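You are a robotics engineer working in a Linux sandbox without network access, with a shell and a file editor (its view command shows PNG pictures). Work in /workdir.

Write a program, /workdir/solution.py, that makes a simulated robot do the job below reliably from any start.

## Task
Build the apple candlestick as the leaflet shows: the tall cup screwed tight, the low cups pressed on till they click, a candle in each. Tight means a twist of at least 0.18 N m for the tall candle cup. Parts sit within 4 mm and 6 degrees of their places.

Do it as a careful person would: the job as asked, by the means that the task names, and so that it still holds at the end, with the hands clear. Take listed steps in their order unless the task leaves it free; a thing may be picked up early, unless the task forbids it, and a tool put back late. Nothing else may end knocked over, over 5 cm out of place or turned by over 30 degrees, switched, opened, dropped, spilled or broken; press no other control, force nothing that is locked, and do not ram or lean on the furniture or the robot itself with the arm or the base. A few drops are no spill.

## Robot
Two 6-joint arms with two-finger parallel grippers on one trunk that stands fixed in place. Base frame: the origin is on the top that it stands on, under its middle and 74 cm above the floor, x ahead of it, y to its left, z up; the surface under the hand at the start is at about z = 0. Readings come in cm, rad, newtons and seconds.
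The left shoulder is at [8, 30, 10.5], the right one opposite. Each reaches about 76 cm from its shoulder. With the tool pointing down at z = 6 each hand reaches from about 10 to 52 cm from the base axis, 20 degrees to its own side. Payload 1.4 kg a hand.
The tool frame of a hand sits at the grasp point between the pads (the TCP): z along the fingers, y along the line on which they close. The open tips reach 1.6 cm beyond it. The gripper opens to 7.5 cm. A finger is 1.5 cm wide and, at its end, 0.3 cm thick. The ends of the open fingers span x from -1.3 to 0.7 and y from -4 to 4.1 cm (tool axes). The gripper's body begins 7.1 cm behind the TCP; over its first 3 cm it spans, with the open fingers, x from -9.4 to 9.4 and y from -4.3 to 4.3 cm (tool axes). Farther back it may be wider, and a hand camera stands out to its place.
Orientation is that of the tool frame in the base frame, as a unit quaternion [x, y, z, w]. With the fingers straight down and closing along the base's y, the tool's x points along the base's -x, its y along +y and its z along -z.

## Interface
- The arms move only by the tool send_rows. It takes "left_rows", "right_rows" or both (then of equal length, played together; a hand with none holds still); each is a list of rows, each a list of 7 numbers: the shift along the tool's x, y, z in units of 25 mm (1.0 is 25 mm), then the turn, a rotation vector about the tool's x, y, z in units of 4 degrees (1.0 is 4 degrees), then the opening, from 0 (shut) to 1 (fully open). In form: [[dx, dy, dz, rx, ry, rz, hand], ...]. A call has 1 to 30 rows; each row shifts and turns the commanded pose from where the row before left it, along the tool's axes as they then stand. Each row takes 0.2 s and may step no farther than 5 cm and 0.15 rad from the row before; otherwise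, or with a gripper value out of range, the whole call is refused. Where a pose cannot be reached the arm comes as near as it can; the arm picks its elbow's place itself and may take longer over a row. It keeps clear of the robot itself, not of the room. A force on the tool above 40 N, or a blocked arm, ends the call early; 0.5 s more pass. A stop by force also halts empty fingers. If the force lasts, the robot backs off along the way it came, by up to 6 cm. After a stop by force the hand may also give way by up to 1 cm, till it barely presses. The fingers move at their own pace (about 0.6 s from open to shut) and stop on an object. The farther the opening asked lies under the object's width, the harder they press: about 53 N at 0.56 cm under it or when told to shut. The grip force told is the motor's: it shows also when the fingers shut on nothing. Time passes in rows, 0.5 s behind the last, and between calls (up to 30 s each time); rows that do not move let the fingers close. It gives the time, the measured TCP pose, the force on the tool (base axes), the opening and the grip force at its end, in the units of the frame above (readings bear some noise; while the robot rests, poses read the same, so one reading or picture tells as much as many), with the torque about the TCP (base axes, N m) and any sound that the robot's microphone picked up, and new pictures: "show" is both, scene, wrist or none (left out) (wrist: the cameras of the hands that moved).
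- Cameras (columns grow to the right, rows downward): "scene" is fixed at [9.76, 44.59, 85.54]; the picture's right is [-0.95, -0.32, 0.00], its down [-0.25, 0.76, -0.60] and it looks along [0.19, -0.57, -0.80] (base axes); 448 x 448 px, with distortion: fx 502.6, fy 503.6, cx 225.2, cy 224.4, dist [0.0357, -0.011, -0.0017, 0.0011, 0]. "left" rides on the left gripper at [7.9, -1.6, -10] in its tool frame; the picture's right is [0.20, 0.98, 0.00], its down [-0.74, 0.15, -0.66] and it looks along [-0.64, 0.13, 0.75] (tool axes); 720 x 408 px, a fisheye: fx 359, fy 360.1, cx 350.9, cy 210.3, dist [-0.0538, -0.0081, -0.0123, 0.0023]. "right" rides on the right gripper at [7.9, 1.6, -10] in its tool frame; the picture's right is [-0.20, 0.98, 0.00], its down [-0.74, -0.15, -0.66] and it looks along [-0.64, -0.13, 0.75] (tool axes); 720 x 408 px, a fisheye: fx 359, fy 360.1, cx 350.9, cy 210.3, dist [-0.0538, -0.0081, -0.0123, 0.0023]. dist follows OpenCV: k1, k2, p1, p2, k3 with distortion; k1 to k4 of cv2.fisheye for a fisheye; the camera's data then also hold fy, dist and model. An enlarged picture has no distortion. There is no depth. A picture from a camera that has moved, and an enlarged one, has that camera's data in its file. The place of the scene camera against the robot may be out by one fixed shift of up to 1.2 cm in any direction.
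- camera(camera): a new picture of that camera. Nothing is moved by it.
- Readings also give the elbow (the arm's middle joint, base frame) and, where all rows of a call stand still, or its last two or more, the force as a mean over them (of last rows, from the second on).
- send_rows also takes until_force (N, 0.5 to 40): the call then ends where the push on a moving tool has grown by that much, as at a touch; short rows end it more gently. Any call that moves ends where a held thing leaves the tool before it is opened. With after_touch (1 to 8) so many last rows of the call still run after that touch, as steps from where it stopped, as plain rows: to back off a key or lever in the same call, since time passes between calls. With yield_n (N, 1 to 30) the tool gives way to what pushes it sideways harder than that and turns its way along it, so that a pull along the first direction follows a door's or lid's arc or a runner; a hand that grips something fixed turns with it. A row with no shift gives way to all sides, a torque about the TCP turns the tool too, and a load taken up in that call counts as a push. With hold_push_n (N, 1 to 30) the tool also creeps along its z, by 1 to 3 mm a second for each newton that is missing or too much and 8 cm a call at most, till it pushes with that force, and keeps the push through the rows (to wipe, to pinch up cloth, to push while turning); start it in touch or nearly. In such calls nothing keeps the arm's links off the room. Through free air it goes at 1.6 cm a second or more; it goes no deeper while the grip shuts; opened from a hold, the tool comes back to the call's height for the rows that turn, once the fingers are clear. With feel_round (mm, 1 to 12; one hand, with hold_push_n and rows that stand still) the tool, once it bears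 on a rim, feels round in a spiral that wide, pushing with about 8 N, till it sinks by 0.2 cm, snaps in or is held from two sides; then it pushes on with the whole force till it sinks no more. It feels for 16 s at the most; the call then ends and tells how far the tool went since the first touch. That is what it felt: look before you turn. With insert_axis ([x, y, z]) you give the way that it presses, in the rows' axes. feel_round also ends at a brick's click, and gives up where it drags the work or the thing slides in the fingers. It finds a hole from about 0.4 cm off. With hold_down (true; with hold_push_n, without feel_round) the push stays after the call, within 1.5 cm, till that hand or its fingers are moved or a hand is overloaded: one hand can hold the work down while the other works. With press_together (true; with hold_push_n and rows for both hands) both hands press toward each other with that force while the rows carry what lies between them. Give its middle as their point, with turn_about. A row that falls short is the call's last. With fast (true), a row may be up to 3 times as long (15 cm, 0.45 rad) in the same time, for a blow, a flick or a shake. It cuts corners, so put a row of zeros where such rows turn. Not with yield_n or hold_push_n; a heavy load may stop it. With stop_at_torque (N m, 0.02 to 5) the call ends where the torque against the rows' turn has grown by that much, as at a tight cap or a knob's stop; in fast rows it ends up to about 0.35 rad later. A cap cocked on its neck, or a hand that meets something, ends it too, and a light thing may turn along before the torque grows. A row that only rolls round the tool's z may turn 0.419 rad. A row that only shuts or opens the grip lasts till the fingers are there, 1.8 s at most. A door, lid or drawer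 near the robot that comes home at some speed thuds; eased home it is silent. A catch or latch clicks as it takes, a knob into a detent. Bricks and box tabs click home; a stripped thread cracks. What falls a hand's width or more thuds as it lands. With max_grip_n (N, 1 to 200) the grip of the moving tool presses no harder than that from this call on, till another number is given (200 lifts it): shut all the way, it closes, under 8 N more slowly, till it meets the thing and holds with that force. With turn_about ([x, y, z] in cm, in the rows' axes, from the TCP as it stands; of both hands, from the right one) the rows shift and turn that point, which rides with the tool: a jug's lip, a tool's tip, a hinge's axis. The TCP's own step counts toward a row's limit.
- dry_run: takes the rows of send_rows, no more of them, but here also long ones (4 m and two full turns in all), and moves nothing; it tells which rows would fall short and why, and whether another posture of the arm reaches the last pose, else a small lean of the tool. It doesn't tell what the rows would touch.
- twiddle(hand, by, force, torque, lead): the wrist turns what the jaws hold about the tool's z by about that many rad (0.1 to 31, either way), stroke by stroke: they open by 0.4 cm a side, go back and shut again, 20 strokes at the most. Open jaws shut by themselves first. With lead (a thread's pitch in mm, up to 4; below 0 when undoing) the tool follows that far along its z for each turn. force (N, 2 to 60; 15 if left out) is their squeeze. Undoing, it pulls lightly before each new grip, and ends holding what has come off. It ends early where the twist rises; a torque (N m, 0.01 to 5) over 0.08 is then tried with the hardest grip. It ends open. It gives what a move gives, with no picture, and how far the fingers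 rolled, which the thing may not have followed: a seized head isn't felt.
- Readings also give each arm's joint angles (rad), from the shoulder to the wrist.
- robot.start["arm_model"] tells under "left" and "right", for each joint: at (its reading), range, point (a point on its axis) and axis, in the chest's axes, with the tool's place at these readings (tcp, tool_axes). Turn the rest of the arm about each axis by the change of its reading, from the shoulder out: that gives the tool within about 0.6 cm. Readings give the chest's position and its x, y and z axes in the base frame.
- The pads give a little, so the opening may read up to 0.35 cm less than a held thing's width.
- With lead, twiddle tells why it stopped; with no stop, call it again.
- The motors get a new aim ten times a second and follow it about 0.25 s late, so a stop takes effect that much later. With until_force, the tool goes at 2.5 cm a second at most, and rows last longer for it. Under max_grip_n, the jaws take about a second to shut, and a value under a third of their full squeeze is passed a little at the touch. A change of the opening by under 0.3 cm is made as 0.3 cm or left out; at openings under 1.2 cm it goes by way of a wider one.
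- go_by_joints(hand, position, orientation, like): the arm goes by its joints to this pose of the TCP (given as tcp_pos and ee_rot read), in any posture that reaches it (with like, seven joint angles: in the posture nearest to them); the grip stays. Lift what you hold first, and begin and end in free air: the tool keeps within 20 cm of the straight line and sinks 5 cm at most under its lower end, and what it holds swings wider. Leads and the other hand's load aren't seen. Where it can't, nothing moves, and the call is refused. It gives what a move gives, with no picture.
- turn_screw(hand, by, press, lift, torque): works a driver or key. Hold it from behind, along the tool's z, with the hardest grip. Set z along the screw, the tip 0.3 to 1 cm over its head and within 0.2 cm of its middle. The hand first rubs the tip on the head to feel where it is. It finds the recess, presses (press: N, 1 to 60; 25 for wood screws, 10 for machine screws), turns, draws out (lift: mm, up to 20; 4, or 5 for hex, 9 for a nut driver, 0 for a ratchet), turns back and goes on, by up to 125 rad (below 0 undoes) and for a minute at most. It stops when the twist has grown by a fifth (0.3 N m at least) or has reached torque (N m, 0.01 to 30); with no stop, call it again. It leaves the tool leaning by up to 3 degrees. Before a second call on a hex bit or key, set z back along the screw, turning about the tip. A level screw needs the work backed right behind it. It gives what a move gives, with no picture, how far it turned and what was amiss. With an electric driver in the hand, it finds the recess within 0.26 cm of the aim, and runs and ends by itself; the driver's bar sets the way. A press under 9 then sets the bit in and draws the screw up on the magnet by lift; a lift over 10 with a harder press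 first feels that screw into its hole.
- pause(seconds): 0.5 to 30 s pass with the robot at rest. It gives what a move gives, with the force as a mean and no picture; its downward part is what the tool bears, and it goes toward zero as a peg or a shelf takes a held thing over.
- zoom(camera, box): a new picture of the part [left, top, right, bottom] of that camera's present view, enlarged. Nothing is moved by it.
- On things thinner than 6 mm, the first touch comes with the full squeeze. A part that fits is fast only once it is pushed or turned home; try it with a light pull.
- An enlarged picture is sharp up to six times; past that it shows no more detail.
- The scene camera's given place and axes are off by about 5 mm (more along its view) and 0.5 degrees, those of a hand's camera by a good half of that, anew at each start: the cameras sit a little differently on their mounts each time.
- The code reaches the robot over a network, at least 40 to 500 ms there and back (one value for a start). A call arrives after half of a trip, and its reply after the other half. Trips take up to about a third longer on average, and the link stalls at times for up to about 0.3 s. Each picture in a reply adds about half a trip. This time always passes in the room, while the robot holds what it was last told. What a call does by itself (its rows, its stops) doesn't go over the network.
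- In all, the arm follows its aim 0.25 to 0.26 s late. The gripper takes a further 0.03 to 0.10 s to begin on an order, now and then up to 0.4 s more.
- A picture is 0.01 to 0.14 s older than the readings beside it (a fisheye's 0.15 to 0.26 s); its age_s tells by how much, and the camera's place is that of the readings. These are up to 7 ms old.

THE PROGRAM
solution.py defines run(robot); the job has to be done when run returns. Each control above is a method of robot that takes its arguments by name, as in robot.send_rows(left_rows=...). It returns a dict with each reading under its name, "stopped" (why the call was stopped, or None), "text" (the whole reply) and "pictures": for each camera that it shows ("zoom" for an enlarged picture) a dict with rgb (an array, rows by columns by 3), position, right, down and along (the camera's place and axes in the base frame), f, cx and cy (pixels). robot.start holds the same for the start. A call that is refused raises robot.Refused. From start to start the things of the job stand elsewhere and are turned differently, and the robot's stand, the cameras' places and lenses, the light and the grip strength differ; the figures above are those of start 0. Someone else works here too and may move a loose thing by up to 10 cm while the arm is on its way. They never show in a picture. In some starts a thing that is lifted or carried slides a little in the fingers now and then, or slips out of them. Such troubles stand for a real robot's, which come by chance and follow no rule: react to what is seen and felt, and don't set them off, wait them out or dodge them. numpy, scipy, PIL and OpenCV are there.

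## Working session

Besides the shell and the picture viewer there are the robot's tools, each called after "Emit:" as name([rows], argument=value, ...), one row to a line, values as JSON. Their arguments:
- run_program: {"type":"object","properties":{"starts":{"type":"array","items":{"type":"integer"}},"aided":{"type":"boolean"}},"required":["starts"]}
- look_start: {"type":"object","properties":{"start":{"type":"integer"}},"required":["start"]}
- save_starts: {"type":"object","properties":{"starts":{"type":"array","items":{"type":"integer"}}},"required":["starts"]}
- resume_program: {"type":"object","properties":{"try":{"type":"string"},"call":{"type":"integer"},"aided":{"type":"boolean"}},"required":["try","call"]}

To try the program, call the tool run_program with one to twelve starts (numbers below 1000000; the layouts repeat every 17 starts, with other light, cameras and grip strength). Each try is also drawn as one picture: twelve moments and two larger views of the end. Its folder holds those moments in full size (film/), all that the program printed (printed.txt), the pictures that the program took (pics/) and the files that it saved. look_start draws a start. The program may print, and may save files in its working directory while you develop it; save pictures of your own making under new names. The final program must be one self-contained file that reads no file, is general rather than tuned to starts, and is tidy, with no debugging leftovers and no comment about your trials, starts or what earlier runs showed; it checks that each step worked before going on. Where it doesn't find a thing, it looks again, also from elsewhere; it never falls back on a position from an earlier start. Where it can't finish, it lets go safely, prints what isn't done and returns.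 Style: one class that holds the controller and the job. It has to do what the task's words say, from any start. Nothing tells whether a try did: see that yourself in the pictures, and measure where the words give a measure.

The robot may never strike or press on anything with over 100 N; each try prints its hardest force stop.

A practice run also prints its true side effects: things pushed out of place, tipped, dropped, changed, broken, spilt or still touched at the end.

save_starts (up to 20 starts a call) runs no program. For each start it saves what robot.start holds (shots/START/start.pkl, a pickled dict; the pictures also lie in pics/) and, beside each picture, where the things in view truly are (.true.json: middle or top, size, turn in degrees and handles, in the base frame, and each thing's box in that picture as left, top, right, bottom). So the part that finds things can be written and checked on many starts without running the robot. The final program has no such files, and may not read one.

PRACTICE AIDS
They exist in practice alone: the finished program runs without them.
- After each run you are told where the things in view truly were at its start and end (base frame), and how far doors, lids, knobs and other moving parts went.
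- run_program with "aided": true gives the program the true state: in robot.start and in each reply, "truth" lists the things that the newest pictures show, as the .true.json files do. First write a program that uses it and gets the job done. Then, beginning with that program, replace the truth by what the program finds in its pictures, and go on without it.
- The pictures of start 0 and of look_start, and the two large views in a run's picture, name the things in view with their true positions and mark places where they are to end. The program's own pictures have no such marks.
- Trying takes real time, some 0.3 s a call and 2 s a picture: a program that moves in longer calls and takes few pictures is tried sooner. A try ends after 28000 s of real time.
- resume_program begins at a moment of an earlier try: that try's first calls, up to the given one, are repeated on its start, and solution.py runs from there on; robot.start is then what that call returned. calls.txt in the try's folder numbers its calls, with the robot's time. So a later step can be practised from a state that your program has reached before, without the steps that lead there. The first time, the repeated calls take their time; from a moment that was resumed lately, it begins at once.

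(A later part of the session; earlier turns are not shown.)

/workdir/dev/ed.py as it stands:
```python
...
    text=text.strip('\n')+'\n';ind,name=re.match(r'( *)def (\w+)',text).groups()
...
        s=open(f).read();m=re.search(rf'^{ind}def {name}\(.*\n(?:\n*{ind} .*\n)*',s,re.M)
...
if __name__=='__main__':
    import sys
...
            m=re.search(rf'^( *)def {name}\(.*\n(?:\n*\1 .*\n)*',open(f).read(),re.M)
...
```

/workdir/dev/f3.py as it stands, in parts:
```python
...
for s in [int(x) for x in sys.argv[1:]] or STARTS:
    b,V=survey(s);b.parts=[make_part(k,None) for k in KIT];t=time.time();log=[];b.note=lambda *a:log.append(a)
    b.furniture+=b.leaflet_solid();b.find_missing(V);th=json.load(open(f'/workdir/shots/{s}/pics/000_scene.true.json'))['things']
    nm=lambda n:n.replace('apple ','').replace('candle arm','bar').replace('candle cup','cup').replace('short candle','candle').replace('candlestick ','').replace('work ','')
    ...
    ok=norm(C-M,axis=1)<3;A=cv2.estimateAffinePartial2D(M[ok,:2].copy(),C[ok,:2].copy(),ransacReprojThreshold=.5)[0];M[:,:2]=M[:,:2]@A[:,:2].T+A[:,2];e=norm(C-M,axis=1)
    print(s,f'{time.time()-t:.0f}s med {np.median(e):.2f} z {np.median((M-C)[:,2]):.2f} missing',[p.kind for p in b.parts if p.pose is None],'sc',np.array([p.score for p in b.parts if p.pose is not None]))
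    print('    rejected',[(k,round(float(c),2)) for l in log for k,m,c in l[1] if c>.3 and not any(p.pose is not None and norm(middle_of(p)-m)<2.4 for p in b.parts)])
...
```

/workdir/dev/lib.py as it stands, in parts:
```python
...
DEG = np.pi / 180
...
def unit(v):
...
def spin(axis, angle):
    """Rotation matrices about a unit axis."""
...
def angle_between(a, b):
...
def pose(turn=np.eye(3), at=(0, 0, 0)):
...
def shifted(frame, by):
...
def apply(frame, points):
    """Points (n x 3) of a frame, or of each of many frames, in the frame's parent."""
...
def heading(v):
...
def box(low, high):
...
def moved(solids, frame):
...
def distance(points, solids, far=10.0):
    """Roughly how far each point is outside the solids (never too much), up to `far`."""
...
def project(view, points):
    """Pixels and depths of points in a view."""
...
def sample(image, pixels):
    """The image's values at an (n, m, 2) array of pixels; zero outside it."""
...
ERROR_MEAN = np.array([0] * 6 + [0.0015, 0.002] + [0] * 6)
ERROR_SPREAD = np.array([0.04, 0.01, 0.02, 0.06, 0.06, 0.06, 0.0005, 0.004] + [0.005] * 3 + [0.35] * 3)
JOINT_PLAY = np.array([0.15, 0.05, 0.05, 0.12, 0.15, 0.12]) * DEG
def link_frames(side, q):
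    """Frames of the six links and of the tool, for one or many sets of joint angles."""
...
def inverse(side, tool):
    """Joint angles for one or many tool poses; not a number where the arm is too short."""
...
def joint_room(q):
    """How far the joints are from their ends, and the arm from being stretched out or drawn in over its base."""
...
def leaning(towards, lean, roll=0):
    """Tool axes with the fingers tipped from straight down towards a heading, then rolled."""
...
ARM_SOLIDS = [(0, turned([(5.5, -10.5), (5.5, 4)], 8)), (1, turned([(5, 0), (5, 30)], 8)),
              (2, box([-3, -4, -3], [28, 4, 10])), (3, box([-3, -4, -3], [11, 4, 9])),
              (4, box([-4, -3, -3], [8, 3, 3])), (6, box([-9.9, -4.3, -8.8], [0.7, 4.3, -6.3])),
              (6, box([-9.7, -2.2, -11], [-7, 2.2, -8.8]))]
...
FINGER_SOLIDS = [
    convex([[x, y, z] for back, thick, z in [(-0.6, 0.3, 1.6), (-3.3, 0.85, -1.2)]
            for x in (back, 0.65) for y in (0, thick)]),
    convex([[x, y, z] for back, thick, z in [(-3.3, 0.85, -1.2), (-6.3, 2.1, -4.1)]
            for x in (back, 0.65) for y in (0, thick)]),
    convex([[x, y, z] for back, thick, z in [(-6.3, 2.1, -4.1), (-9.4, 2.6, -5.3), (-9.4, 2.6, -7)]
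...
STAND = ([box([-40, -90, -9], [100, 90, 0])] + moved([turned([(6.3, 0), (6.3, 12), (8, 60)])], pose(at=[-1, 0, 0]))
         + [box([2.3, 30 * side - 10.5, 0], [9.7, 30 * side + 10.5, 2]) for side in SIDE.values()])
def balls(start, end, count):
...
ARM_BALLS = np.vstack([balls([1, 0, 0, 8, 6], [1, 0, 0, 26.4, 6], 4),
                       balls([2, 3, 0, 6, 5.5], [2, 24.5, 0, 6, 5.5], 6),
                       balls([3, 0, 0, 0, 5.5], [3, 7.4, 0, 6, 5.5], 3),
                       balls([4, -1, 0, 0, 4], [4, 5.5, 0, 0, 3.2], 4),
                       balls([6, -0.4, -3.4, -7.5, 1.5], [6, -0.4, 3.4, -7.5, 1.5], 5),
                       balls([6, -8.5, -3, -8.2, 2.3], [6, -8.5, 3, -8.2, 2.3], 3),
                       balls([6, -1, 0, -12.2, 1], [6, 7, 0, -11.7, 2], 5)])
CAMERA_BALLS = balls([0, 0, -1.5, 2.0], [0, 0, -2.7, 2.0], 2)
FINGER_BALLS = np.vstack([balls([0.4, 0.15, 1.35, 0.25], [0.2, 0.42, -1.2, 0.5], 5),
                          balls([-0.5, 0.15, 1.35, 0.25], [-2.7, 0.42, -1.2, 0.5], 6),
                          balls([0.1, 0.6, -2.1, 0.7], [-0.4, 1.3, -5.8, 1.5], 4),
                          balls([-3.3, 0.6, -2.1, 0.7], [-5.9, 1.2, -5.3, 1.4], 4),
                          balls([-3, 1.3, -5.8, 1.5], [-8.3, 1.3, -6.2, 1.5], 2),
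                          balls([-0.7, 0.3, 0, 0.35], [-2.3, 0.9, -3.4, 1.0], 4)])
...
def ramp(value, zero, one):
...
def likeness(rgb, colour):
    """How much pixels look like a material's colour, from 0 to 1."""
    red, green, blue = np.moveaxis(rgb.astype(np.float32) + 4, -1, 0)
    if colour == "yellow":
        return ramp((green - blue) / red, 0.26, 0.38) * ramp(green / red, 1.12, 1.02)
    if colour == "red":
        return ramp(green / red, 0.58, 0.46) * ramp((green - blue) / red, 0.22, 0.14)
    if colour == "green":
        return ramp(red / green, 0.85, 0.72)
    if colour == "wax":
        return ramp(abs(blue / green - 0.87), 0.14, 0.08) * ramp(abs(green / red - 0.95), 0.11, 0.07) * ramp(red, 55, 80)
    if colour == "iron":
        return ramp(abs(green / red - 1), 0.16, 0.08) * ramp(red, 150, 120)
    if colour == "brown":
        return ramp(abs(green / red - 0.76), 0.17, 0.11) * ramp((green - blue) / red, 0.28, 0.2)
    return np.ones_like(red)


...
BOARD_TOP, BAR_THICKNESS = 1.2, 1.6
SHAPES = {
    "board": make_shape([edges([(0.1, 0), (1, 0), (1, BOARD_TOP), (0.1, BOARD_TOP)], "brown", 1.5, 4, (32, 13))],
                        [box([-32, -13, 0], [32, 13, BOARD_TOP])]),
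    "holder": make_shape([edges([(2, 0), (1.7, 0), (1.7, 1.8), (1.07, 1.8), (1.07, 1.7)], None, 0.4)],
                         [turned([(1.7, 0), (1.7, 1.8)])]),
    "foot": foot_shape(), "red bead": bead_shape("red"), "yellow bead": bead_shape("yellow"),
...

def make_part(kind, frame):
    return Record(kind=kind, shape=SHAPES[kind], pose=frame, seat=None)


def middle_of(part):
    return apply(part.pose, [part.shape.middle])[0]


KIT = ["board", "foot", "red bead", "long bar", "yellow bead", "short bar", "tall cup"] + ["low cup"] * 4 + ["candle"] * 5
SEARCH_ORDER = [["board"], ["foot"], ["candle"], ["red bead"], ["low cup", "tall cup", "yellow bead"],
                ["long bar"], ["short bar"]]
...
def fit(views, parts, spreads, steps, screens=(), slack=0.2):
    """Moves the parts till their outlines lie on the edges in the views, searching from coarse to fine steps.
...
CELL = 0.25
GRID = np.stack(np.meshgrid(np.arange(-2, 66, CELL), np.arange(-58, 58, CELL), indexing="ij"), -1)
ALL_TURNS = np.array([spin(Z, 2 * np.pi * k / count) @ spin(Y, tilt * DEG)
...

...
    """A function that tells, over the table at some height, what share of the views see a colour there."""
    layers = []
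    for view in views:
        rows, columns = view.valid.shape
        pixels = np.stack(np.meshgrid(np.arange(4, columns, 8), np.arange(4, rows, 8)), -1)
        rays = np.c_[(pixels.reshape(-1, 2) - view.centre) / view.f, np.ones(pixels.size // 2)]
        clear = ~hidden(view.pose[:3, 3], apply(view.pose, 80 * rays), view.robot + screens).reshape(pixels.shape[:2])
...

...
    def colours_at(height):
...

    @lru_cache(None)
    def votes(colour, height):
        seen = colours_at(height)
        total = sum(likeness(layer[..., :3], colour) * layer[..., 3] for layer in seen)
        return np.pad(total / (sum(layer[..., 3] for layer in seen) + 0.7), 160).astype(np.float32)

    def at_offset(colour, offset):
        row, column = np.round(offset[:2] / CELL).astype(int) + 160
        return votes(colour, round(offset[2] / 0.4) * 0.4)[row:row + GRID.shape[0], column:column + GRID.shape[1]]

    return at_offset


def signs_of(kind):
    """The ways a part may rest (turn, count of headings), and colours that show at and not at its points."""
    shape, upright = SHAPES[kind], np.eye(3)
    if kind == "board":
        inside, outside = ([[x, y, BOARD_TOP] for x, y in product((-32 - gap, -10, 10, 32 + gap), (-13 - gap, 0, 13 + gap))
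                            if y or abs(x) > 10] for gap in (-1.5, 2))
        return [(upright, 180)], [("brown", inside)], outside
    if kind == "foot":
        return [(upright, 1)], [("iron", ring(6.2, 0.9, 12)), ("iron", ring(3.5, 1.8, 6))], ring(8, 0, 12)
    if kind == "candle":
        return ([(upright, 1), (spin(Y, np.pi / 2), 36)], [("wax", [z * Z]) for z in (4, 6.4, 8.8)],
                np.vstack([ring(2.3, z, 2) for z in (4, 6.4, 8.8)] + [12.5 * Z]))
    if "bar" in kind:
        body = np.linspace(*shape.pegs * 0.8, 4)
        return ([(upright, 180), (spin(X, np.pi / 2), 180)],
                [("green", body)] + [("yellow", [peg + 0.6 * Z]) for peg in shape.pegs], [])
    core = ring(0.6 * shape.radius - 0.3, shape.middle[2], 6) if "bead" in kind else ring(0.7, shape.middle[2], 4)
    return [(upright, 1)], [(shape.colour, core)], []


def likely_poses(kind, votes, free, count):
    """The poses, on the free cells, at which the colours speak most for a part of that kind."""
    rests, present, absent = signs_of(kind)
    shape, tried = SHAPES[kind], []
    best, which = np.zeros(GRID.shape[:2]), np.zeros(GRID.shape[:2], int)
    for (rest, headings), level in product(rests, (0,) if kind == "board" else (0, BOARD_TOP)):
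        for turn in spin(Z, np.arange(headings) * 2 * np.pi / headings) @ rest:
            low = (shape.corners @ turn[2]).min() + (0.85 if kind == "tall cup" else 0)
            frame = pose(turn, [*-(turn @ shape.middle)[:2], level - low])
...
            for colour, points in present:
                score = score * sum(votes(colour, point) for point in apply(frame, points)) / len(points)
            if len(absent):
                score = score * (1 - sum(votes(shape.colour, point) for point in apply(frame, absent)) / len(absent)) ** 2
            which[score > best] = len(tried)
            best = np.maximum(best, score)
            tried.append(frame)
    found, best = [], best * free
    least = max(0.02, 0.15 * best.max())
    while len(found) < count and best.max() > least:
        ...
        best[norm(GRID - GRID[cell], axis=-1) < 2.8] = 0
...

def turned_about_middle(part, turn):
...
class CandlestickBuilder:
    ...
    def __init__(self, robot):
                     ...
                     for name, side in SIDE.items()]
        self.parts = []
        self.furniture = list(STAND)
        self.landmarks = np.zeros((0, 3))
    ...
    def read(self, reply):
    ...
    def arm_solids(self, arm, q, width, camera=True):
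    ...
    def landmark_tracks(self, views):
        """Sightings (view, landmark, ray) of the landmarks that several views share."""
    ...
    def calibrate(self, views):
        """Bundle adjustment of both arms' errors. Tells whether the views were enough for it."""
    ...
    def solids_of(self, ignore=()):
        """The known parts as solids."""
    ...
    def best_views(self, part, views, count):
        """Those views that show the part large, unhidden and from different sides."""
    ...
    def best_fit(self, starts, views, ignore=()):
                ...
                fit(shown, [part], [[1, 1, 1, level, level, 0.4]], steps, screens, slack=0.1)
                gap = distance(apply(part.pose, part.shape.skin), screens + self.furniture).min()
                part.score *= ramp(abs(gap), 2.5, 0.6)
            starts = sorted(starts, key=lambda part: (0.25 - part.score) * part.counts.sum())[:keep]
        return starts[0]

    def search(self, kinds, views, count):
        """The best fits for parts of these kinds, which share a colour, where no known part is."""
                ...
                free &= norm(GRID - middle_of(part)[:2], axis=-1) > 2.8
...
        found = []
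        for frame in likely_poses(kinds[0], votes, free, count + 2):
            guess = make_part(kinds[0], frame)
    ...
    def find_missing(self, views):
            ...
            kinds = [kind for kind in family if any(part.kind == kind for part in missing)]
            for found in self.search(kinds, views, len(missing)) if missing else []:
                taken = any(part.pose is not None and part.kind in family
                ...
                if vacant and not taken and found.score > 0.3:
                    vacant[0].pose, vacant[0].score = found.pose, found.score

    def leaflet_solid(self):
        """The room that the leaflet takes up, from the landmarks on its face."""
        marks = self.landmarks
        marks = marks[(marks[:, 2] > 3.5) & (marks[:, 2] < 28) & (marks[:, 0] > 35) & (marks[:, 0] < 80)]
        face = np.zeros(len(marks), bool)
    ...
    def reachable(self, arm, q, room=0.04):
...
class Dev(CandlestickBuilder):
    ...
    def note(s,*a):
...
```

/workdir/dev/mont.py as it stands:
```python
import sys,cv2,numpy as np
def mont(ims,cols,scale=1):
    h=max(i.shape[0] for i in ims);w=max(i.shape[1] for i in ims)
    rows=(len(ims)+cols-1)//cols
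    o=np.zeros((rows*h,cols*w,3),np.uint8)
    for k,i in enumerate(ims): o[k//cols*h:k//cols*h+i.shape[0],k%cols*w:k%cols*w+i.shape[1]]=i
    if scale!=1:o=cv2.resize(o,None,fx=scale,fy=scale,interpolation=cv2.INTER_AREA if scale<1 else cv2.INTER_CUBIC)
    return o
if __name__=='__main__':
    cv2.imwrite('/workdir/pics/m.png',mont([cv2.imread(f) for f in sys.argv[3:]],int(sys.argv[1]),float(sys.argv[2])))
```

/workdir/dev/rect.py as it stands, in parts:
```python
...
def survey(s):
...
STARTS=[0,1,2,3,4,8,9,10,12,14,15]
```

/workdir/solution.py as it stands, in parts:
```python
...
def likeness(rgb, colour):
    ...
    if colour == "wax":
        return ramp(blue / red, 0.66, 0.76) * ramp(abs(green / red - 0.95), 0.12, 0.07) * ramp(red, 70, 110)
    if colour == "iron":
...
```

View /workdir/pics/m.png

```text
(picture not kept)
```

```bash
cd /workdir; python3 - <<'E'
def sub(f,*pairs):
    s=open(f).read()
    for a,b in zip(pairs[::2],pairs[1::2]):
        assert a in s,a
        s=s.replace(a,b)
    open(f,'w').write(s)
import inspect
open('dev/ed.py','w').write('''import glob,re
def path(f):return glob.glob(f'/workdir/src/{f}*.py')[0] if len(f)==2 else f
def sub(f,*pairs):
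    f=path(f);s=open(f).read()
    for a,b in zip(pairs[::2],pairs[1::2]):
        assert a in s,a
        s=s.replace(a,b)
    open(f,'w').write(s)
def put(text):
    """replace the function/method of the same name (first def in text) wherever it is"""
    text=text.strip('\\n')+'\\n';ind,name=re.match(r'( *)def (\\w+)',text).groups()
    for f in glob.glob('/workdir/src/*.py'):
        s=open(f).read();m=re.search(rf'^{ind}def {name}\\(.*\\n(?:\\n*{ind} .*\\n)*',s,re.M)
        if m:return open(f,'w').write(s[:m.start()]+text+s[m.end():])
    raise KeyError(name)
if __name__=='__main__':
    import sys
    for name in sys.argv[1:]:
        for f in glob.glob('/workdir/src/*.py'):
            m=re.search(rf'^( *)def {name}\\(.*\\n(?:\\n*\\1 .*\\n)*',open(f).read(),re.M)
            if m:print(m.group(0))
''')
import sys;sys.path.insert(0,'dev')
from ed import *
sub('20','ramp(blue / red, 0.66, 0.76) * ramp(abs(green / red - 0.95), 0.12, 0.07) * ramp(red, 70, 110)','ramp(abs(blue / green - 0.87), 0.14, 0.08) * ramp(abs(green / red - 0.95), 0.11, 0.07) * ramp(red, 55, 80)')
sub('30','np.arange(-8, 66, CELL), np.arange(-64, 64, CELL)','np.arange(-2, 66, CELL), np.arange(-58, 58, CELL)',
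'def colour_votes(views):','def colour_votes(views, screens):','80 * rays), view.robot)','80 * rays), view.robot + screens)',
'(2.6, 5, 8.4)','(4, 6.4, 8.8)','(3, 5, 8.4)','(4, 6.4, 8.8)','@lru_cache(3)','@lru_cache(2)',
'''        return [sample(np.dstack([view.rgb, clear]), project(view, points)[0]) for view, clear in zip(views, layers)]''',
'''        return [cv2.warpPerspective(layer, np.array([[view.f, 0, view.centre[0]], [0, view.f, view.centre[1]], Z])
                                    @ inv(view.pose)[:3] @ plane, GRID.shape[1::-1],
                                    flags=cv2.WARP_INVERSE_MAP | cv2.INTER_LINEAR) for view, layer in zip(views, layers)]''',
'''        points = np.dstack([GRID, np.full(GRID.shape[:2], height)])
''','''        plane = np.array([[0, CELL, GRID[0, 0, 0]], [CELL, 0, GRID[0, 0, 1]], [0, 0, height], Z])
''','layers.append(cv2.resize(clear.astype(np.uint8), (columns, rows)) & view.valid)','layers.append(np.dstack([view.rgb, cv2.resize(clear.astype(np.uint8), (columns, rows)) & view.valid]))',
'score = 1.0\n','score = 1.0 if rest[2, 2] > 0.5 else 0.4\n')
sub('55','''        votes = colour_votes(views)
''','','def search(self, kinds, views, votes, count)','def search(self, kinds, views, count)','self.search(kinds, views, votes, len(missing))','self.search(kinds, views, len(missing))',
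'''        found = []
        for frame''','''        votes = colour_votes(views, self.solids_of([part for part in self.parts if part.kind != "candle"]))
        found = []
        for frame''','key=lambda part: -part.score)[:keep]','key=lambda part: (0.25 - part.score) * part.counts.sum())[:keep]')
E
python3 dev/build.py lib
export OMP_NUM_THREADS=1 OPENBLAS_NUM_THREADS=1; sed -i 's/d>.4 or/d>.75 or/' dev/f3.py; python3 dev/f3.py 0 1 2 3 4 8 > /tmp/a.txt 2>&1 & python3 dev/f3.py 9 10 12 14 15 > /tmp/b.txt 2>&1; wait; cat /tmp/a.txt /tmp/b.txt | sed "s/('board', [0-9.]*),\? \?//g" | grep -v 'rejected \[\]'
```

```text
0 31s med 0.14 z -0.01 missing [] sc [0.56 0.64 0.5  0.54 0.67 0.52 0.59 0.65 0.63 0.6  0.6  0.6  0.58 0.57 0.56 0.55]
    rejected [('candle', 0.46), ('candle', 0.45)]
1 26s med 0.21 z -0.21 missing [] sc [0.53 0.63 0.43 0.55 0.61 0.49 0.48 0.6  0.58 0.55 0.55 0.62 0.61 0.58 0.55 0.52]
    rejected [('candle', 0.33), ('candle', 0.35)]
    BAD red bead [26.88 24.61  3.35] [27.8, 24.4, 3.5] 0.15 86 0 0.43
2 27s med 0.22 z -0.14 missing ['low cup'] sc [0.63 0.62 0.43 0.53 0.56 0.53 0.59 0.57 0.55 0.5  0.6  0.6  0.59 0.58 0.57]
    rejected [('candle', 0.5), ('tall cup', 0.53)]
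    BAD red bead [ 3.4  10.76  2.93] [3.3, 10.9, 2.6] 0.34 127 37 0.43
    BAD tall cup [ 27.53 -10.55   1.98] [19.9, 1.1, 2.9] 13.39 2 75 0.59
    BAD candle [ 22.4  -30.39   0.35] [33.9, -22.9, 6.2] 13.62 91 0 0.58
3 28s med 0.11 z -0.07 missing ['tall cup'] sc [0.53 0.61 0.45 0.53 0.67 0.5  0.56 0.52 0.51 0.49 0.62 0.57 0.57 0.56 0.54]
    rejected [('candle', 0.5)]
    BAD candle [47.21  5.73  0.2 ] [38.5, -12.0, 6.2] 21.23 90 0 0.56
4 32s med 0.32 z -0.31 missing [] sc [0.45 0.6  0.38 0.46 0.59 0.48 0.49 0.55 0.55 0.54 0.53 0.63 0.6  0.55 0.53 0.53]
    BAD red bead [23.52 35.33  3.3 ] [24.2, 34.7, 3.5] 0.28 111 0 0.38
8 24s med 0.33 z -0.33 missing [] sc [0.56 0.64 0.49 0.56 0.61 0.51 0.6  0.62 0.62 0.61 0.6  0.64 0.64 0.62 0.55 0.53]
    BAD red bead [24.63 19.71  3.3 ] [25.0, 19.5, 3.5] 0.21 92 0 0.49
9 30s med 0.21 z -0.21 missing [] sc [0.53 0.65 0.47 0.58 0.72 0.54 0.53 0.62 0.6  0.57 0.53 0.62 0.6  0.59 0.58 0.51]
    rejected [('candle', 0.49)]
    BAD red bead [27.2  19.26  3.45] [27.2, 19.4, 3.5] 0.09 113 0 0.47
    BAD candle [47.81 -3.05  0.12] [38.5, -22.0, 6.2] 22.39 91 0 0.51
10 25s med 0.26 z -0.26 missing [] sc [0.58 0.63 0.52 0.48 0.74 0.47 0.57 0.58 0.57 0.51 0.5  0.62 0.59 0.56 0.54 0.51]
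12 27s med 0.16 z -0.16 missing [] sc [0.67 0.65 0.51 0.53 0.69 0.47 0.57 0.62 0.62 0.6  0.58 0.6  0.57 0.56 0.54 0.49]
    rejected [('candle', 0.45)]
14 30s med 0.18 z -0.16 missing [] sc [0.61 0.62 0.42 0.52 0.71 0.5  0.58 0.61 0.6  0.56 0.49 0.65 0.64 0.61 0.6  0.56]
    BAD red bead [17.48 37.7   2.18] [16.0, 37.9, 2.6] 0.44 31 40 0.42
15 32s med 0.16 z -0.03 missing ['low cup', 'low cup'] sc [0.61 0.62 0.54 0.48 0.65 0.45 0.6  0.6  0.59 0.67 0.64 0.63 0.57 0.54]
    rejected [('tall cup', 0.57), ('tall cup', 0.56)]
    BAD red bead [18.58 14.92  3.66] [18.4, 14.9, 3.5] 0.16 106 0 0.54
    BAD short bar [27.65 17.1   2.3 ] [27.5, 17.0, 2.5] 0.2 6 0 0.45
    BAD tall cup [ 23.57 -14.4    2.14] [23.8, -33.4, 2.9] 18.94 1 75 0.6
```

```bash
cd /workdir; cat > dev/f4.py <<'E'
from rect import *
import lib,json
D={}
for s in STARTS[int(sys.argv[1])::2]:
    b,V=survey(s);f=f'/tmp/tr{s}.pkl'
    if not os.path.exists(f):pickle.dump(b.landmark_tracks(V),open(f,'wb'))
    tr=pickle.load(open(f,'rb'));b.note=lambda *a:0;P0=[v.pose for v in V]
    parts=[(k,p) for k,p in pickle.load(open(f'/workdir/dev/parts{s}.pkl','rb')) if k in('foot','long bar','short bar')]
    S0=lib.ERROR_SPREAD.copy();M0=lib.ERROR_MEAN.copy();J0=lib.JOINT_PLAY.copy()
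    for name in ('base','give0','f+.3%','tightcam','play'):
        lib.ERROR_SPREAD[:]=S0;lib.ERROR_MEAN[:]=M0;lib.JOINT_PLAY[:]=J0;k=1
        if name=='give0':lib.ERROR_SPREAD[6]=.003;lib.ERROR_SPREAD[1:3]=.04
        if name=='f+.3%':k=1/1.003
        if name=='tightcam':lib.ERROR_SPREAD[11:]=.05
        if name=='play':lib.JOINT_PLAY[:]=J0*[1,.4,.4,.4,1,1]
        for v,p in zip(V,P0):v.pose=p
        b.landmark_tracks=lambda V:[(i,n,r*k) for i,n,r in tr];b.calibrate(V);z=[]
        for kd,p in parts:
            p=make_part(kd,p);fit(b.best_views(p,V,10),[p],[[1,1,1,.05,.05,.1]],[.16,.1,.06],slack=.1);z.append(p.pose[2,3]-1.2)
        E=np.array([a.errors for a in b.arms]);D.setdefault(name,[]).append(np.r_[z,E[:,[1,2,3,6,7,8]].mean(0)/DEG,E[:,[11,13]].mean(0)])
    lib.ERROR_SPREAD[:]=S0;lib.ERROR_MEAN[:]=M0;lib.JOINT_PLAY[:]=J0
pickle.dump(D,open(f'/tmp/D{sys.argv[1]}.pkl','wb'))
E
export OMP_NUM_THREADS=1 OPENBLAS_NUM_THREADS=1; python3 dev/f4.py 0 & python3 dev/f4.py 1; wait; python3 - <<'E'
import pickle,numpy as np
np.set_printoptions(precision=2,suppress=True,linewidth=200)
A,B=[pickle.load(open(f'/tmp/D{k}.pkl','rb')) for k in(0,1)]
for k in A:x=np.array(A[k]+B[k]);print(k,x.mean(0),x.std(0))
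print(np.array(A['base']+B['base']))
E
```

```text
base [-0.24 -0.34 -0.26 -0.15 -0.1   0.33  0.09  0.04 -0.14  0.04 -0.24] [0.1  0.13 0.12 0.3  0.37 1.37 0.01 0.06 0.16 0.14 0.24]
give0 [-0.26 -0.37 -0.28 -0.19 -0.04  0.28  0.1   0.06 -0.13  0.04 -0.25] [0.11 0.13 0.12 0.39 0.48 1.43 0.02 0.05 0.16 0.14 0.24]
f+.3% [-0.19 -0.3  -0.22 -0.06 -0.26  0.44  0.09  0.03 -0.16  0.04 -0.34] [0.1  0.12 0.12 0.29 0.35 1.36 0.01 0.06 0.16 0.14 0.24]
tightcam [-0.27 -0.38 -0.28 -0.08 -0.21  0.38  0.09  0.12 -0.11  0.02 -0.06] [0.11 0.13 0.11 0.26 0.4  1.35 0.01 0.09 0.16 0.05 0.07]
play [-0.31 -0.39 -0.3  -0.15  0.06  0.18  0.09  0.08 -0.12  0.04 -0.28] [0.1  0.13 0.12 0.27 0.39 1.38 0.02 0.05 0.17 0.14 0.24]
[[-0.1  -0.19 -0.1   0.2  -0.61  2.63  0.1   0.06 -0.08 -0.05 -0.27]
 [-0.2  -0.39 -0.31 -0.01 -0.41  0.31  0.08  0.05 -0.35  0.19 -0.03]
 [-0.38 -0.46 -0.36 -0.28  0.18 -1.44  0.1  -0.07 -0.02  0.13 -0.11]
 [-0.24 -0.39 -0.29  0.09 -0.24  0.47  0.08  0.1  -0.28  0.13 -0.23]
 [-0.21 -0.27 -0.18 -0.49  0.73  1.22  0.1   0.    0.06  0.16  0.16]
 [-0.15 -0.3  -0.24 -0.44 -0.2  -0.81  0.1   0.04 -0.4  -0.13 -0.61]
 [-0.31 -0.44 -0.32  0.07  0.06  1.3   0.08  0.11 -0.27  0.03 -0.55]
 [-0.13 -0.19 -0.13  0.1  -0.26  2.45  0.08  0.17 -0.02  0.06 -0.05]
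 [-0.46 -0.63 -0.52  0.13 -0.25 -0.46  0.09  0.01  0.05 -0.05 -0.46]
 [-0.28 -0.26 -0.18 -0.19 -0.36 -1.43  0.1   0.   -0.03 -0.25 -0.05]
 [-0.2  -0.27 -0.18 -0.78  0.32 -0.59  0.13  0.02 -0.16  0.21 -0.45]]
```

```bash
cd /workdir
cat > src/35_grasps.py <<'E'
# ---------------------------------------------------------------- ways to hold the parts

def symmetries(kind):
    """The turns about its axis that leave a part looking the same."""
    count = 2 if "bar" in kind else 24
    return pose(spin(Z, np.arange(count) * 2 * np.pi / count))


@lru_cache(None)
def grasps_for(kind):
    """Tool poses in the part's frame, each with the part's width there and how much it is disliked."""
    found, height = [], SHAPES[kind].height

    def add(leans, width, dislike, level=None, lowest=None, along=0.0, depth=0.7):
        for lean in np.array(leans) * DEG:
            turn, pad = leaning(0, lean), np.array([-0.05, 0, depth])
            hangs = -((FINGER_SOLIDS[0].points - pad) @ turn[2]).min()
            contact = [along, 0, lowest + hangs if level is None else level]
            found.append((pose(turn, contact - turn @ pad), width, dislike))

    if "bead" in kind:
        add(range(-180, 180, 6), 5.4, 0, level=2.7, depth=0.2)
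    elif "bar" in kind:
        for along, dislike in ((0, 0), (-2.2, 0.2), (-4, 0.8)):
            add(range(-30, 61, 3), 2.8, dislike, lowest=0.3, along=along)
    elif "cup" in kind:
        add(range(-50, 101, 5), 2.7, 0, lowest=height - 1.75)
        add(range(-180, 180, 10), 3.7, 3, level=height - 2.15, depth=0.5)
    else:
        for level, dislike in ((7.8, 0), (6.5, 0.1), (5.2, 0.3)):
            add(range(-30, 101, 6), 2.0, dislike, level=level, depth=0.3)
        add(range(-90, 121, 10), 2.0, 1, level=6.5, depth=1.0)
    tools, widths, dislikes = map(np.array, zip(*found))
    return Record(tools=tools, widths=widths, dislikes=dislikes)


def resting_turns(kind):
    """The ways in which a part may be set down for a new grasp, each with how much it is disliked."""
    if "bar" in kind:
        return [(turn, 0) for turn in spin(Z, np.arange(0, 180, 30) * DEG)]
    lying = {"tall cup": 75, "low cup": 105, "candle": 90}.get(kind, 102)
    turns = [(turn, 1.5) for turn in spin(Z, np.arange(0, 360, 45) * DEG) @ spin(Y, lying * DEG)]
    return turns + ([] if kind == "candle" else [(np.eye(3), 0)])


E
cat > src/65_grasping.py <<'E'
    # ------------------------------------------------------------ planning grasps

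    def holds(self, arm, part, place, grasps):
        """Rates the grasps for the part at a place. Gives their costs, and for each how the hand comes and goes.

        The place tells the part's pose, how far it rises straight up from there, and what it rests on.
        """
        tools = place.pose @ symmetries(part.kind) @ grasps.tools[:, None]
        kind, turn = np.nonzero(self.reachable(arm, inverse(arm.side, tools)) & (tools[..., 2, 2] < 0.3))
        costs, ways = np.full(len(tools), np.inf), {}
        close = STAND[:1] + moved(part.shape.solids, place.pose)
        close = moved(close[:1], pose(at=self.level * Z)) + close[1:] + self.solids_of(only=[self.board, *place.bases])
        things = self.furniture[1:] + self.solids_of([part, self.board, *place.bases])
        if len(kind):
            above = self.clearance(arm, inverse(arm.side, tools[kind, turn]), close, grasps.widths[kind] + 1.1, far=0.5)
            kind, turn = kind[above > 0.08], turn[above > 0.08]
        if not len(kind):
            return costs, ways
        tools, widths = tools[kind, turn], grasps.widths[kind]

        def sweep(way, width, shares):
            q = inverse(arm.side, shifted(tools[:, None], way[:, None] * shares[:, None]))
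            room = joint_room(q - arm.errors[:6]).min(1)
            q, width = np.nan_to_num(q), np.repeat(width, len(shares))
            gap, own = (self.clearance(arm, q, solids, width, far=2.0).reshape(len(q), -1) for solids in (things, close))
            cost = (0.5 / np.maximum(gap.min(1), 0.01)) ** 2 + 0.1 / np.maximum(room, 0.01)
            return np.where((room > 0.035) & (gap.min(1) > 0.1) & (own.min(1) > 0.05), cost, np.inf), gap, own

        up, back = np.tile(Z, (len(tools), 1)), -tools[:, :3, 2]
        total = sweep(place.rise * up, widths + 1.1, np.linspace(0, 1, int(place.rise / 2) + 2))[0]
        exits = 5.5 * unit(np.array([up, back, back * [1, 1, 0.3]]))
        rated = [sweep(way, widths + 1.1, np.linspace(0, 1, 4)) for way in exits]
        leaving = np.array([cost + np.maximum(1.5 - np.minimum(gap, own)[:, -1], 0) for cost, gap, own in rated])
        total = total + leaving.min(0) + grasps.dislikes[kind] + place.steep * angle_between(back, Z)
        for k in np.argsort(-total):
            if total[k] < np.inf:
                best = leaving[:, k].argmin()
                costs[kind[k]] = total[k]
                ways[kind[k]] = Record(tool=tools[k], way=exits[best, k], width=widths[k],
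                                       opening=min(widths[k] + 0.55 + np.clip(rated[best][1][k].min(), 0.3, 1.6), 7.5))
        return costs, ways

    def spare_places(self, part):
        """Free places on the board or the table where the part can be set down for a new grasp."""
        cells = GRID[::6, ::6].reshape(-1, 2)
        cells = cells[(cells[:, 0] > 13) & (cells[:, 0] < 42) & (abs(cells[:, 1]) < 42)]
        local = abs(apply(inv(self.board.pose), np.c_[cells, np.zeros(len(cells))]))[:, :2]
        outside = (local - self.board.shape.corners.max(0)[:2]).max(1)
        spots = np.c_[cells, self.level + BOARD_TOP * (outside < 0)]
        things = self.furniture[1:] + self.solids_of([part, self.board])
        room = np.min([distance(spots + height * Z, things, 20.0) for height in (0.7, 2.5, 8, 14)], axis=0)
        usable = (room > part.shape.radius + 1.5) & (abs(outside) > part.shape.radius + 0.5)
        worth = np.where(usable, np.minimum(room, 9) + 0.5 * np.minimum(abs(outside), 6)
                         - 0.2 * norm(cells - [26, 0], axis=1), -np.inf)
        places = []
        for _ in range(4):
            if worth.max() > -np.inf:
                spot = spots[worth.argmax()]
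                worth[norm(spots - spot, axis=1) < 13] = -np.inf
                for turn, dislike in resting_turns(part.kind):
                    offset = [*(turn @ part.shape.middle)[:2], (part.shape.corners @ turn[2]).min()]
                    places.append(make_place(pose(turn, spot - offset), dislike=6 + dislike))
        if part.kind == "candle":
            places += [make_place(holder.pose, holder, 1.8, dislike=6) for holder in self.parts
                       if holder.kind == "holder" and not self.borne_by(holder)]
        return places

    def plan_move(self, part, goals):
        """The first move of the cheapest way to one of the goals, by way of spare places if need be."""
        grasps = grasps_for(part.kind)
        places = [make_place(part.pose, part.base, 1.8 if part.base else 0), *goals]
        rated, aim = [], slice(1, 1 + len(goals))
        for enough in (12, np.inf):
            rated += [[self.holds(arm, part, place, grasps) for arm in self.arms] for place in places[len(rated):]]
            costs = np.array([np.concatenate([cost for cost, _ in both]) for both in rated])
            moves = (costs[:, None] + costs).min(2) + [place.dislike for place in places]
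            total, before = dijkstra(np.nan_to_num(moves, posinf=0), indices=0, return_predecessors=True)
            if total[aim].min() < enough:
                way = [1 + total[aim].argmin()]
                while before[way[-1]]:
                    way.append(before[way[-1]])
                side, kind = divmod((costs[0] + costs[way[-1]]).argmin(), len(grasps.tools))
                self.note("plan", part.kind, self.arms[side].name, "hops", len(way), "cost", total[aim].min(), "lean", np.arctan2(grasps.tools[kind][0, 2], -grasps.tools[kind][2, 2]) / DEG, "to", places[way[-1]].pose[:3, 3])
                return Record(part=part, arm=self.arms[side], hold=rated[0][side][1][kind], place=places[way[-1]],
                              cost=total[aim].min())
            if costs[0].min() == np.inf:
                break
            places += self.spare_places(part)
        return None

E
python3 - <<'E'
import sys;sys.path.insert(0,'dev')
from ed import *
put('''
def make_part(kind, frame):
    return Record(kind=kind, shape=SHAPES[kind], pose=frame, base=None, done=False)


def make_place(frame, base=None, entry=0.0, dislike=0.0, steep=0.3, beside=()):
    """Where a part is or may go. It meets its base, if it has one, when it is `entry` above that pose."""
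    return Record(pose=frame, base=base, bases=[base, *beside], entry=entry, rise=entry + 1.5 if base else 3.0,
                  dislike=dislike, steep=steep)
''')
put('''
    def solids_of(self, ignore=(), only=None):
        """The known parts as solids."""
        return [solid for part in (self.parts if only is None else only)
                if part and part.pose is not None and not any(part is each for each in ignore)
                for solid in moved(part.shape.solids, part.pose)]

    def borne_by(self, base):
        return [part for part in self.parts if part.base is base]
''')
put('''
    def hand_balls(self, arm, widths, load=None):
        """For each opening, balls round the fingers, the camera and a load, in the tool's frame."""
        finger = FINGER_BALLS + np.outer(widths, [0, 0.5, 0, 0])[:, None]
        fixed = np.c_[apply(arm.mount, CAMERA_BALLS[:, :3]), CAMERA_BALLS[:, 3]]
        fixed = np.tile(fixed if load is None else np.vstack([fixed, load]), (len(finger), 1, 1))
        return np.concatenate([finger, finger * [1, -1, 1, 1], fixed], 1)
''')
put('''
    def clearance(self, arm, q, solids, width=None, load=None, far=3.0):
        """For each posture, the least gap (up to `far`) between the arm and the solids or its own upper arm."""
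        frames = link_frames(arm.side, np.reshape(q, (-1, 6)))
        hand = self.hand_balls(arm, arm.width if width is None else width, load)
        links = ARM_BALLS[:, 0].astype(int)
        centres = np.concatenate([apply(frames[:, links], ARM_BALLS[:, None, 1:4])[:, :, 0],
                                  apply(frames[:, 6], hand[..., :3])], 1)
        radii = np.r_[ARM_BALLS[:, 4], hand[0, :, 3]]
        gap = np.full(len(frames), far)
        for group in (radii < 1.6, radii >= 1.6):
            gap = np.minimum(gap, (distance(centres[:, group], solids, far + radii[group].max()) - radii[group]).min(1))
        outer = np.r_[links >= 4, np.ones(hand.shape[1], bool)]
        for link, solid in ARM_SOLIDS[:2]:
            local = apply(inv(frames[:, link]), centres[:, outer])
            gap = np.minimum(gap, (distance(local, [solid], far + 5) - radii[outer]).min(1) - 0.7)
        return gap
''')
put('''
    def obstacles(self, arm, ignore=()):
        """What the arm has to keep clear of."""
        other = self.other(arm)
        return self.furniture + self.arm_solids(other, other.q, other.width) + self.solids_of([arm.held, *ignore])
''')
sub('15','balls([0, 0, -1.5, 2.0], [0, 0, -2.7, 2.0], 2)','balls([0, 0, -1.5, 2.5], [0, 0, -2.7, 2.5], 2)')
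sub('20','[box([-32, -13, 0], [32, 13, BOARD_TOP])]','[box([-32, -13, -BOARD_TOP], [32, 13, BOARD_TOP])]')
sub('30','(0,) if kind == "board"','(-BOARD_TOP,) if kind == "board"')
sub('55','''                gap = distance(apply(part.pose, part.shape.skin), screens + self.furniture).min()
                part.score *= ramp(abs(gap), 2.5, 0.6)
''','''                if level > 0.01:
                    gap = distance(apply(part.pose, part.shape.skin), screens + self.furniture).min()
                    part.score *= ramp(abs(gap), 1.4, 0.35)
''','''                    vacant[0].pose, vacant[0].score = found.pose, found.score
''','''                    vacant[0].pose, vacant[0].score = found.pose, found.score
                    if found.kind == "foot" and self.level is None:
                        self.level = found.pose[2, 3] - BOARD_TOP * round(found.pose[2, 3] / BOARD_TOP)
                        self.board.pose[2, 3] = self.level
                        self.furniture[:1] = moved(STAND[:1], pose(at=self.level * Z))
''')
sub('65','''        close = STAND[:1] + moved(part.shape.solids, place.pose)
        close = moved(close[:1], pose(at=self.level * Z)) + close[1:] + self.solids_of(only=[self.board, *place.bases])
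''','''        close = self.furniture[:1] + moved(part.shape.solids, place.pose) + self.solids_of(only=[self.board, *place.bases])
''')
sub('40','''        self.parts = []
''','''        self.parts = [make_part(kind, None) for kind in KIT]
        self.board, self.foot = self.parts[:2]
        self.level = None
''')
sub('dev/f3.py','b.parts=[make_part(k,None) for k in KIT];','')
E
python3 dev/build.py lib
export OMP_NUM_THREADS=1 OPENBLAS_NUM_THREADS=1; python3 dev/f3.py 0 1 2 3 4 8 > /tmp/a.txt 2>&1 & python3 dev/f3.py 9 10 12 14 15 > /tmp/b.txt 2>&1; wait; cat /tmp/a.txt /tmp/b.txt | sed "s/('board', [0-9.]*),\? \?//g;s/ sc .*//" | grep -v 'rejected \[\]\|BAD red'
```

```text
0 30s med 0.14 z -0.01 missing []
1 27s med 0.22 z -0.22 missing []
2 32s med 0.13 z -0.07 missing []
3 32s med 0.10 z -0.05 missing []
4 28s med 0.34 z -0.31 missing []
8 28s med 0.33 z -0.33 missing []
9 30s med 0.21 z -0.21 missing []
10 28s med 0.26 z -0.26 missing []
12 34s med 0.15 z -0.15 missing []
14 32s med 0.20 z -0.16 missing []
15 27s med 0.10 z 0.02 missing ['low cup']
    BAD short bar [27.65 17.1   2.3 ] [27.5, 17.0, 2.5] 0.2 6 0 0.45
```

```bash
cd /workdir; cat > src/80_job.py <<'E'
    # ------------------------------------------------------------ the job

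    def of_kind(self, *kinds):
        return [part for part in self.parts if part.kind in kinds]

    def free_seats(self, kind):
        """The places in the candlestick that a part of that kind can take next."""
        stack = [part for part in self.borne_by(self.foot) if part.done]
        if kind in STACK:
            quarters = self.foot.pose @ pose(spin(Z, np.array([0, np.pi / 2])), STACK[kind] * Z)
            along = self.of_kind("long bar")[0].pose[:3, 1] if kind == "short bar" else self.board.pose[:3, 0]
            seat, entry = max(quarters, key=lambda frame: abs(frame[:3, 0] @ along)), self.foot.shape.height - STACK[kind]
            drops = (0.1, 1.2, 2.4) if "bead" in kind else (0,)
            return [make_place(shifted(seat, drop * Z), self.foot, entry - drop, 1.5 * drop, beside=stack) for drop in drops]
        if kind == "low cup":
            seats = [make_place(bar.pose @ pose(at=peg), bar, 0.9, steep=2.0)
                     for bar in self.of_kind("long bar", "short bar") for peg in bar.shape.pegs]
        else:
            seats = [make_place(cup.pose @ pose(at=(cup.shape.height - SOCKET_DEPTH) * Z), cup, SOCKET_DEPTH)
                     for cup in self.of_kind("tall cup", "low cup") if cup.done]
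        seats = [seat for seat in seats
                 if not any(part.done and norm((part.pose - seat.pose)[:3, 3]) < 3 for part in self.borne_by(seat.base))]
        return sorted(seats, key=lambda seat: -seat.pose[0, 3] - 0.2 * seat.pose[2, 3])[:1]

E
cat >> src/20_parts.py <<'E'
STACK = {"red bead": 2.2, "long bar": 6.8, "yellow bead": 8.4, "short bar": 13.0, "tall cup": 14.6}
SOCKET_DEPTH = 2.0
E
cat > dev/f5.py <<'E'
from rect import *
import json
for s in [int(x) for x in sys.argv[1:]] or STARTS:
    b,V=survey(s);log=[];b.note=lambda *a:log.append(a)
    for p,(k,P) in zip(b.parts,pickle.load(open(f'/workdir/dev/parts{s}.pkl','rb'))):p.pose=P
    b.level=b.board.pose[2,3];b.furniture[:1]=moved(STAND[:1],pose(at=b.level*Z));b.furniture+=b.leaflet_solid()
    for t in json.load(open(f'/workdir/shots/{s}/pics/000_scene.true.json'))['things']:
        if 'bead' in t['name']:p=b.of_kind(t['name'].replace('apple ',''))[0];p.pose=turned_about_middle(p,spin(Z,t['yaw']*DEG)@spin(X,t['tilt']*DEG)).pose
    for c in b.of_kind('candle'):c.base=make_part('holder',pose(at=[*c.pose[:2,3],b.level+1.2]));b.parts.append(c.base)
    for p in b.of_kind('long bar','short bar'):p.pose=pose(spin(Z,heading(p.pose[:3,0])),[*p.pose[:2,3],b.level+1.2])
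    t=time.time();o=[]
    for kind in KIT[2:]:
        c=[p for p in b.of_kind(kind) if not p.done and p.pose is not None]
        if not c:continue
        c.sort(key=lambda p:p.pose[0,3]);G=b.free_seats(kind);m=b.plan_move(c[0],G);p=c[0]
        o.append(f'{kind[:1]}{kind.split()[-1][:1]} '+(f'{log[-1][2][0].upper()}{log[-1][4]} {log[-1][6]:.0f} {log[-1][8]:.0f}' if m else 'NONE'))
        p.pose,p.base,p.done=G[0].pose,G[0].base,True
    print(s,f'{time.time()-t:.0f}s',' | '.join(o))
E
python3 dev/build.py lib
export OMP_NUM_THREADS=1 OPENBLAS_NUM_THREADS=1; timeout 550 python3 dev/f5.py 0 2 3  > /tmp/a.txt 2>&1 & timeout 550 python3 dev/f5.py 9 14 15 > /tmp/b.txt 2>&1; wait; cat /tmp/a.txt /tmp/b.txt
```

```text
0 20s rb L1 2 -42 | lb L1 1 48 | yb R1 1 36 | sb L1 1 51 | tc L1 1 85 | lc L1 3 50 | lc L1 2 30 | lc R1 2 20 | lc R1 3 40 | cc R1 1 54 | cc R1 1 48 | cc R1 1 48 | cc R1 1 36 | cc R1 1 42
2 27s rb L1 3 -36 | lb L1 2 39 | yb R1 1 48 | sb L1 2 45 | tc L2 18 130 | lc L1 6 -50 | lc R1 2 25 | lc R1 3 40 | lc R1 2 35 | cc R1 1 48 | cc R1 1 48 | cc R1 1 42 | cc R1 1 48 | cc R1 1 48
3 24s rb L1 2 -30 | lb L1 2 45 | yb R2 11 150 | sb L1 2 42 | tc R1 1 70 | lc L1 3 40 | lc L1 3 40 | lc R1 2 25 | lc R1 3 45 | cc R1 1 54 | cc R1 1 54 | cc R1 1 54 | cc R1 1 36 | cc R1 1 48
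9 25s rb L1 2 -48 | lb L1 1 48 | yb L2 10 150 | sb L1 1 51 | tc R1 2 70 | lc R1 3 30 | lc R1 3 30 | lc R1 2 25 | lc R1 3 20 | cc R1 1 48 | cc R1 1 48 | cc R1 1 48 | cc R1 1 42 | cc R1 1 48
14 25s rb L1 8 -54 | lb L1 2 48 | yb R2 11 150 | sb L1 2 36 | tc R1 3 -45 | lc L1 3 40 | lc R1 4 65 | lc R1 2 30 | lc R1 2 40 | cc R1 1 54 | cc R1 1 54 | cc R1 1 54 | cc R1 1 36 | cc R1 1 48
Traceback (most recent call last):
  File "/workdir/dev/f5.py", line 15, in <module>
    c.sort(key=lambda p:p.pose[0,3]);G=b.free_seats(kind);m=b.plan_move(c[0],G);p=c[0]
                                                            ~~~~~~~~~~~^^^^^^^^
  File "/workdir/dev/lib.py", line 1241, in plan_move
    if total[aim].min() < enough:
       ~~~~~~~~~~~~~~^^
ValueError: zero-size array to reduction operation minimum which has no identity
```

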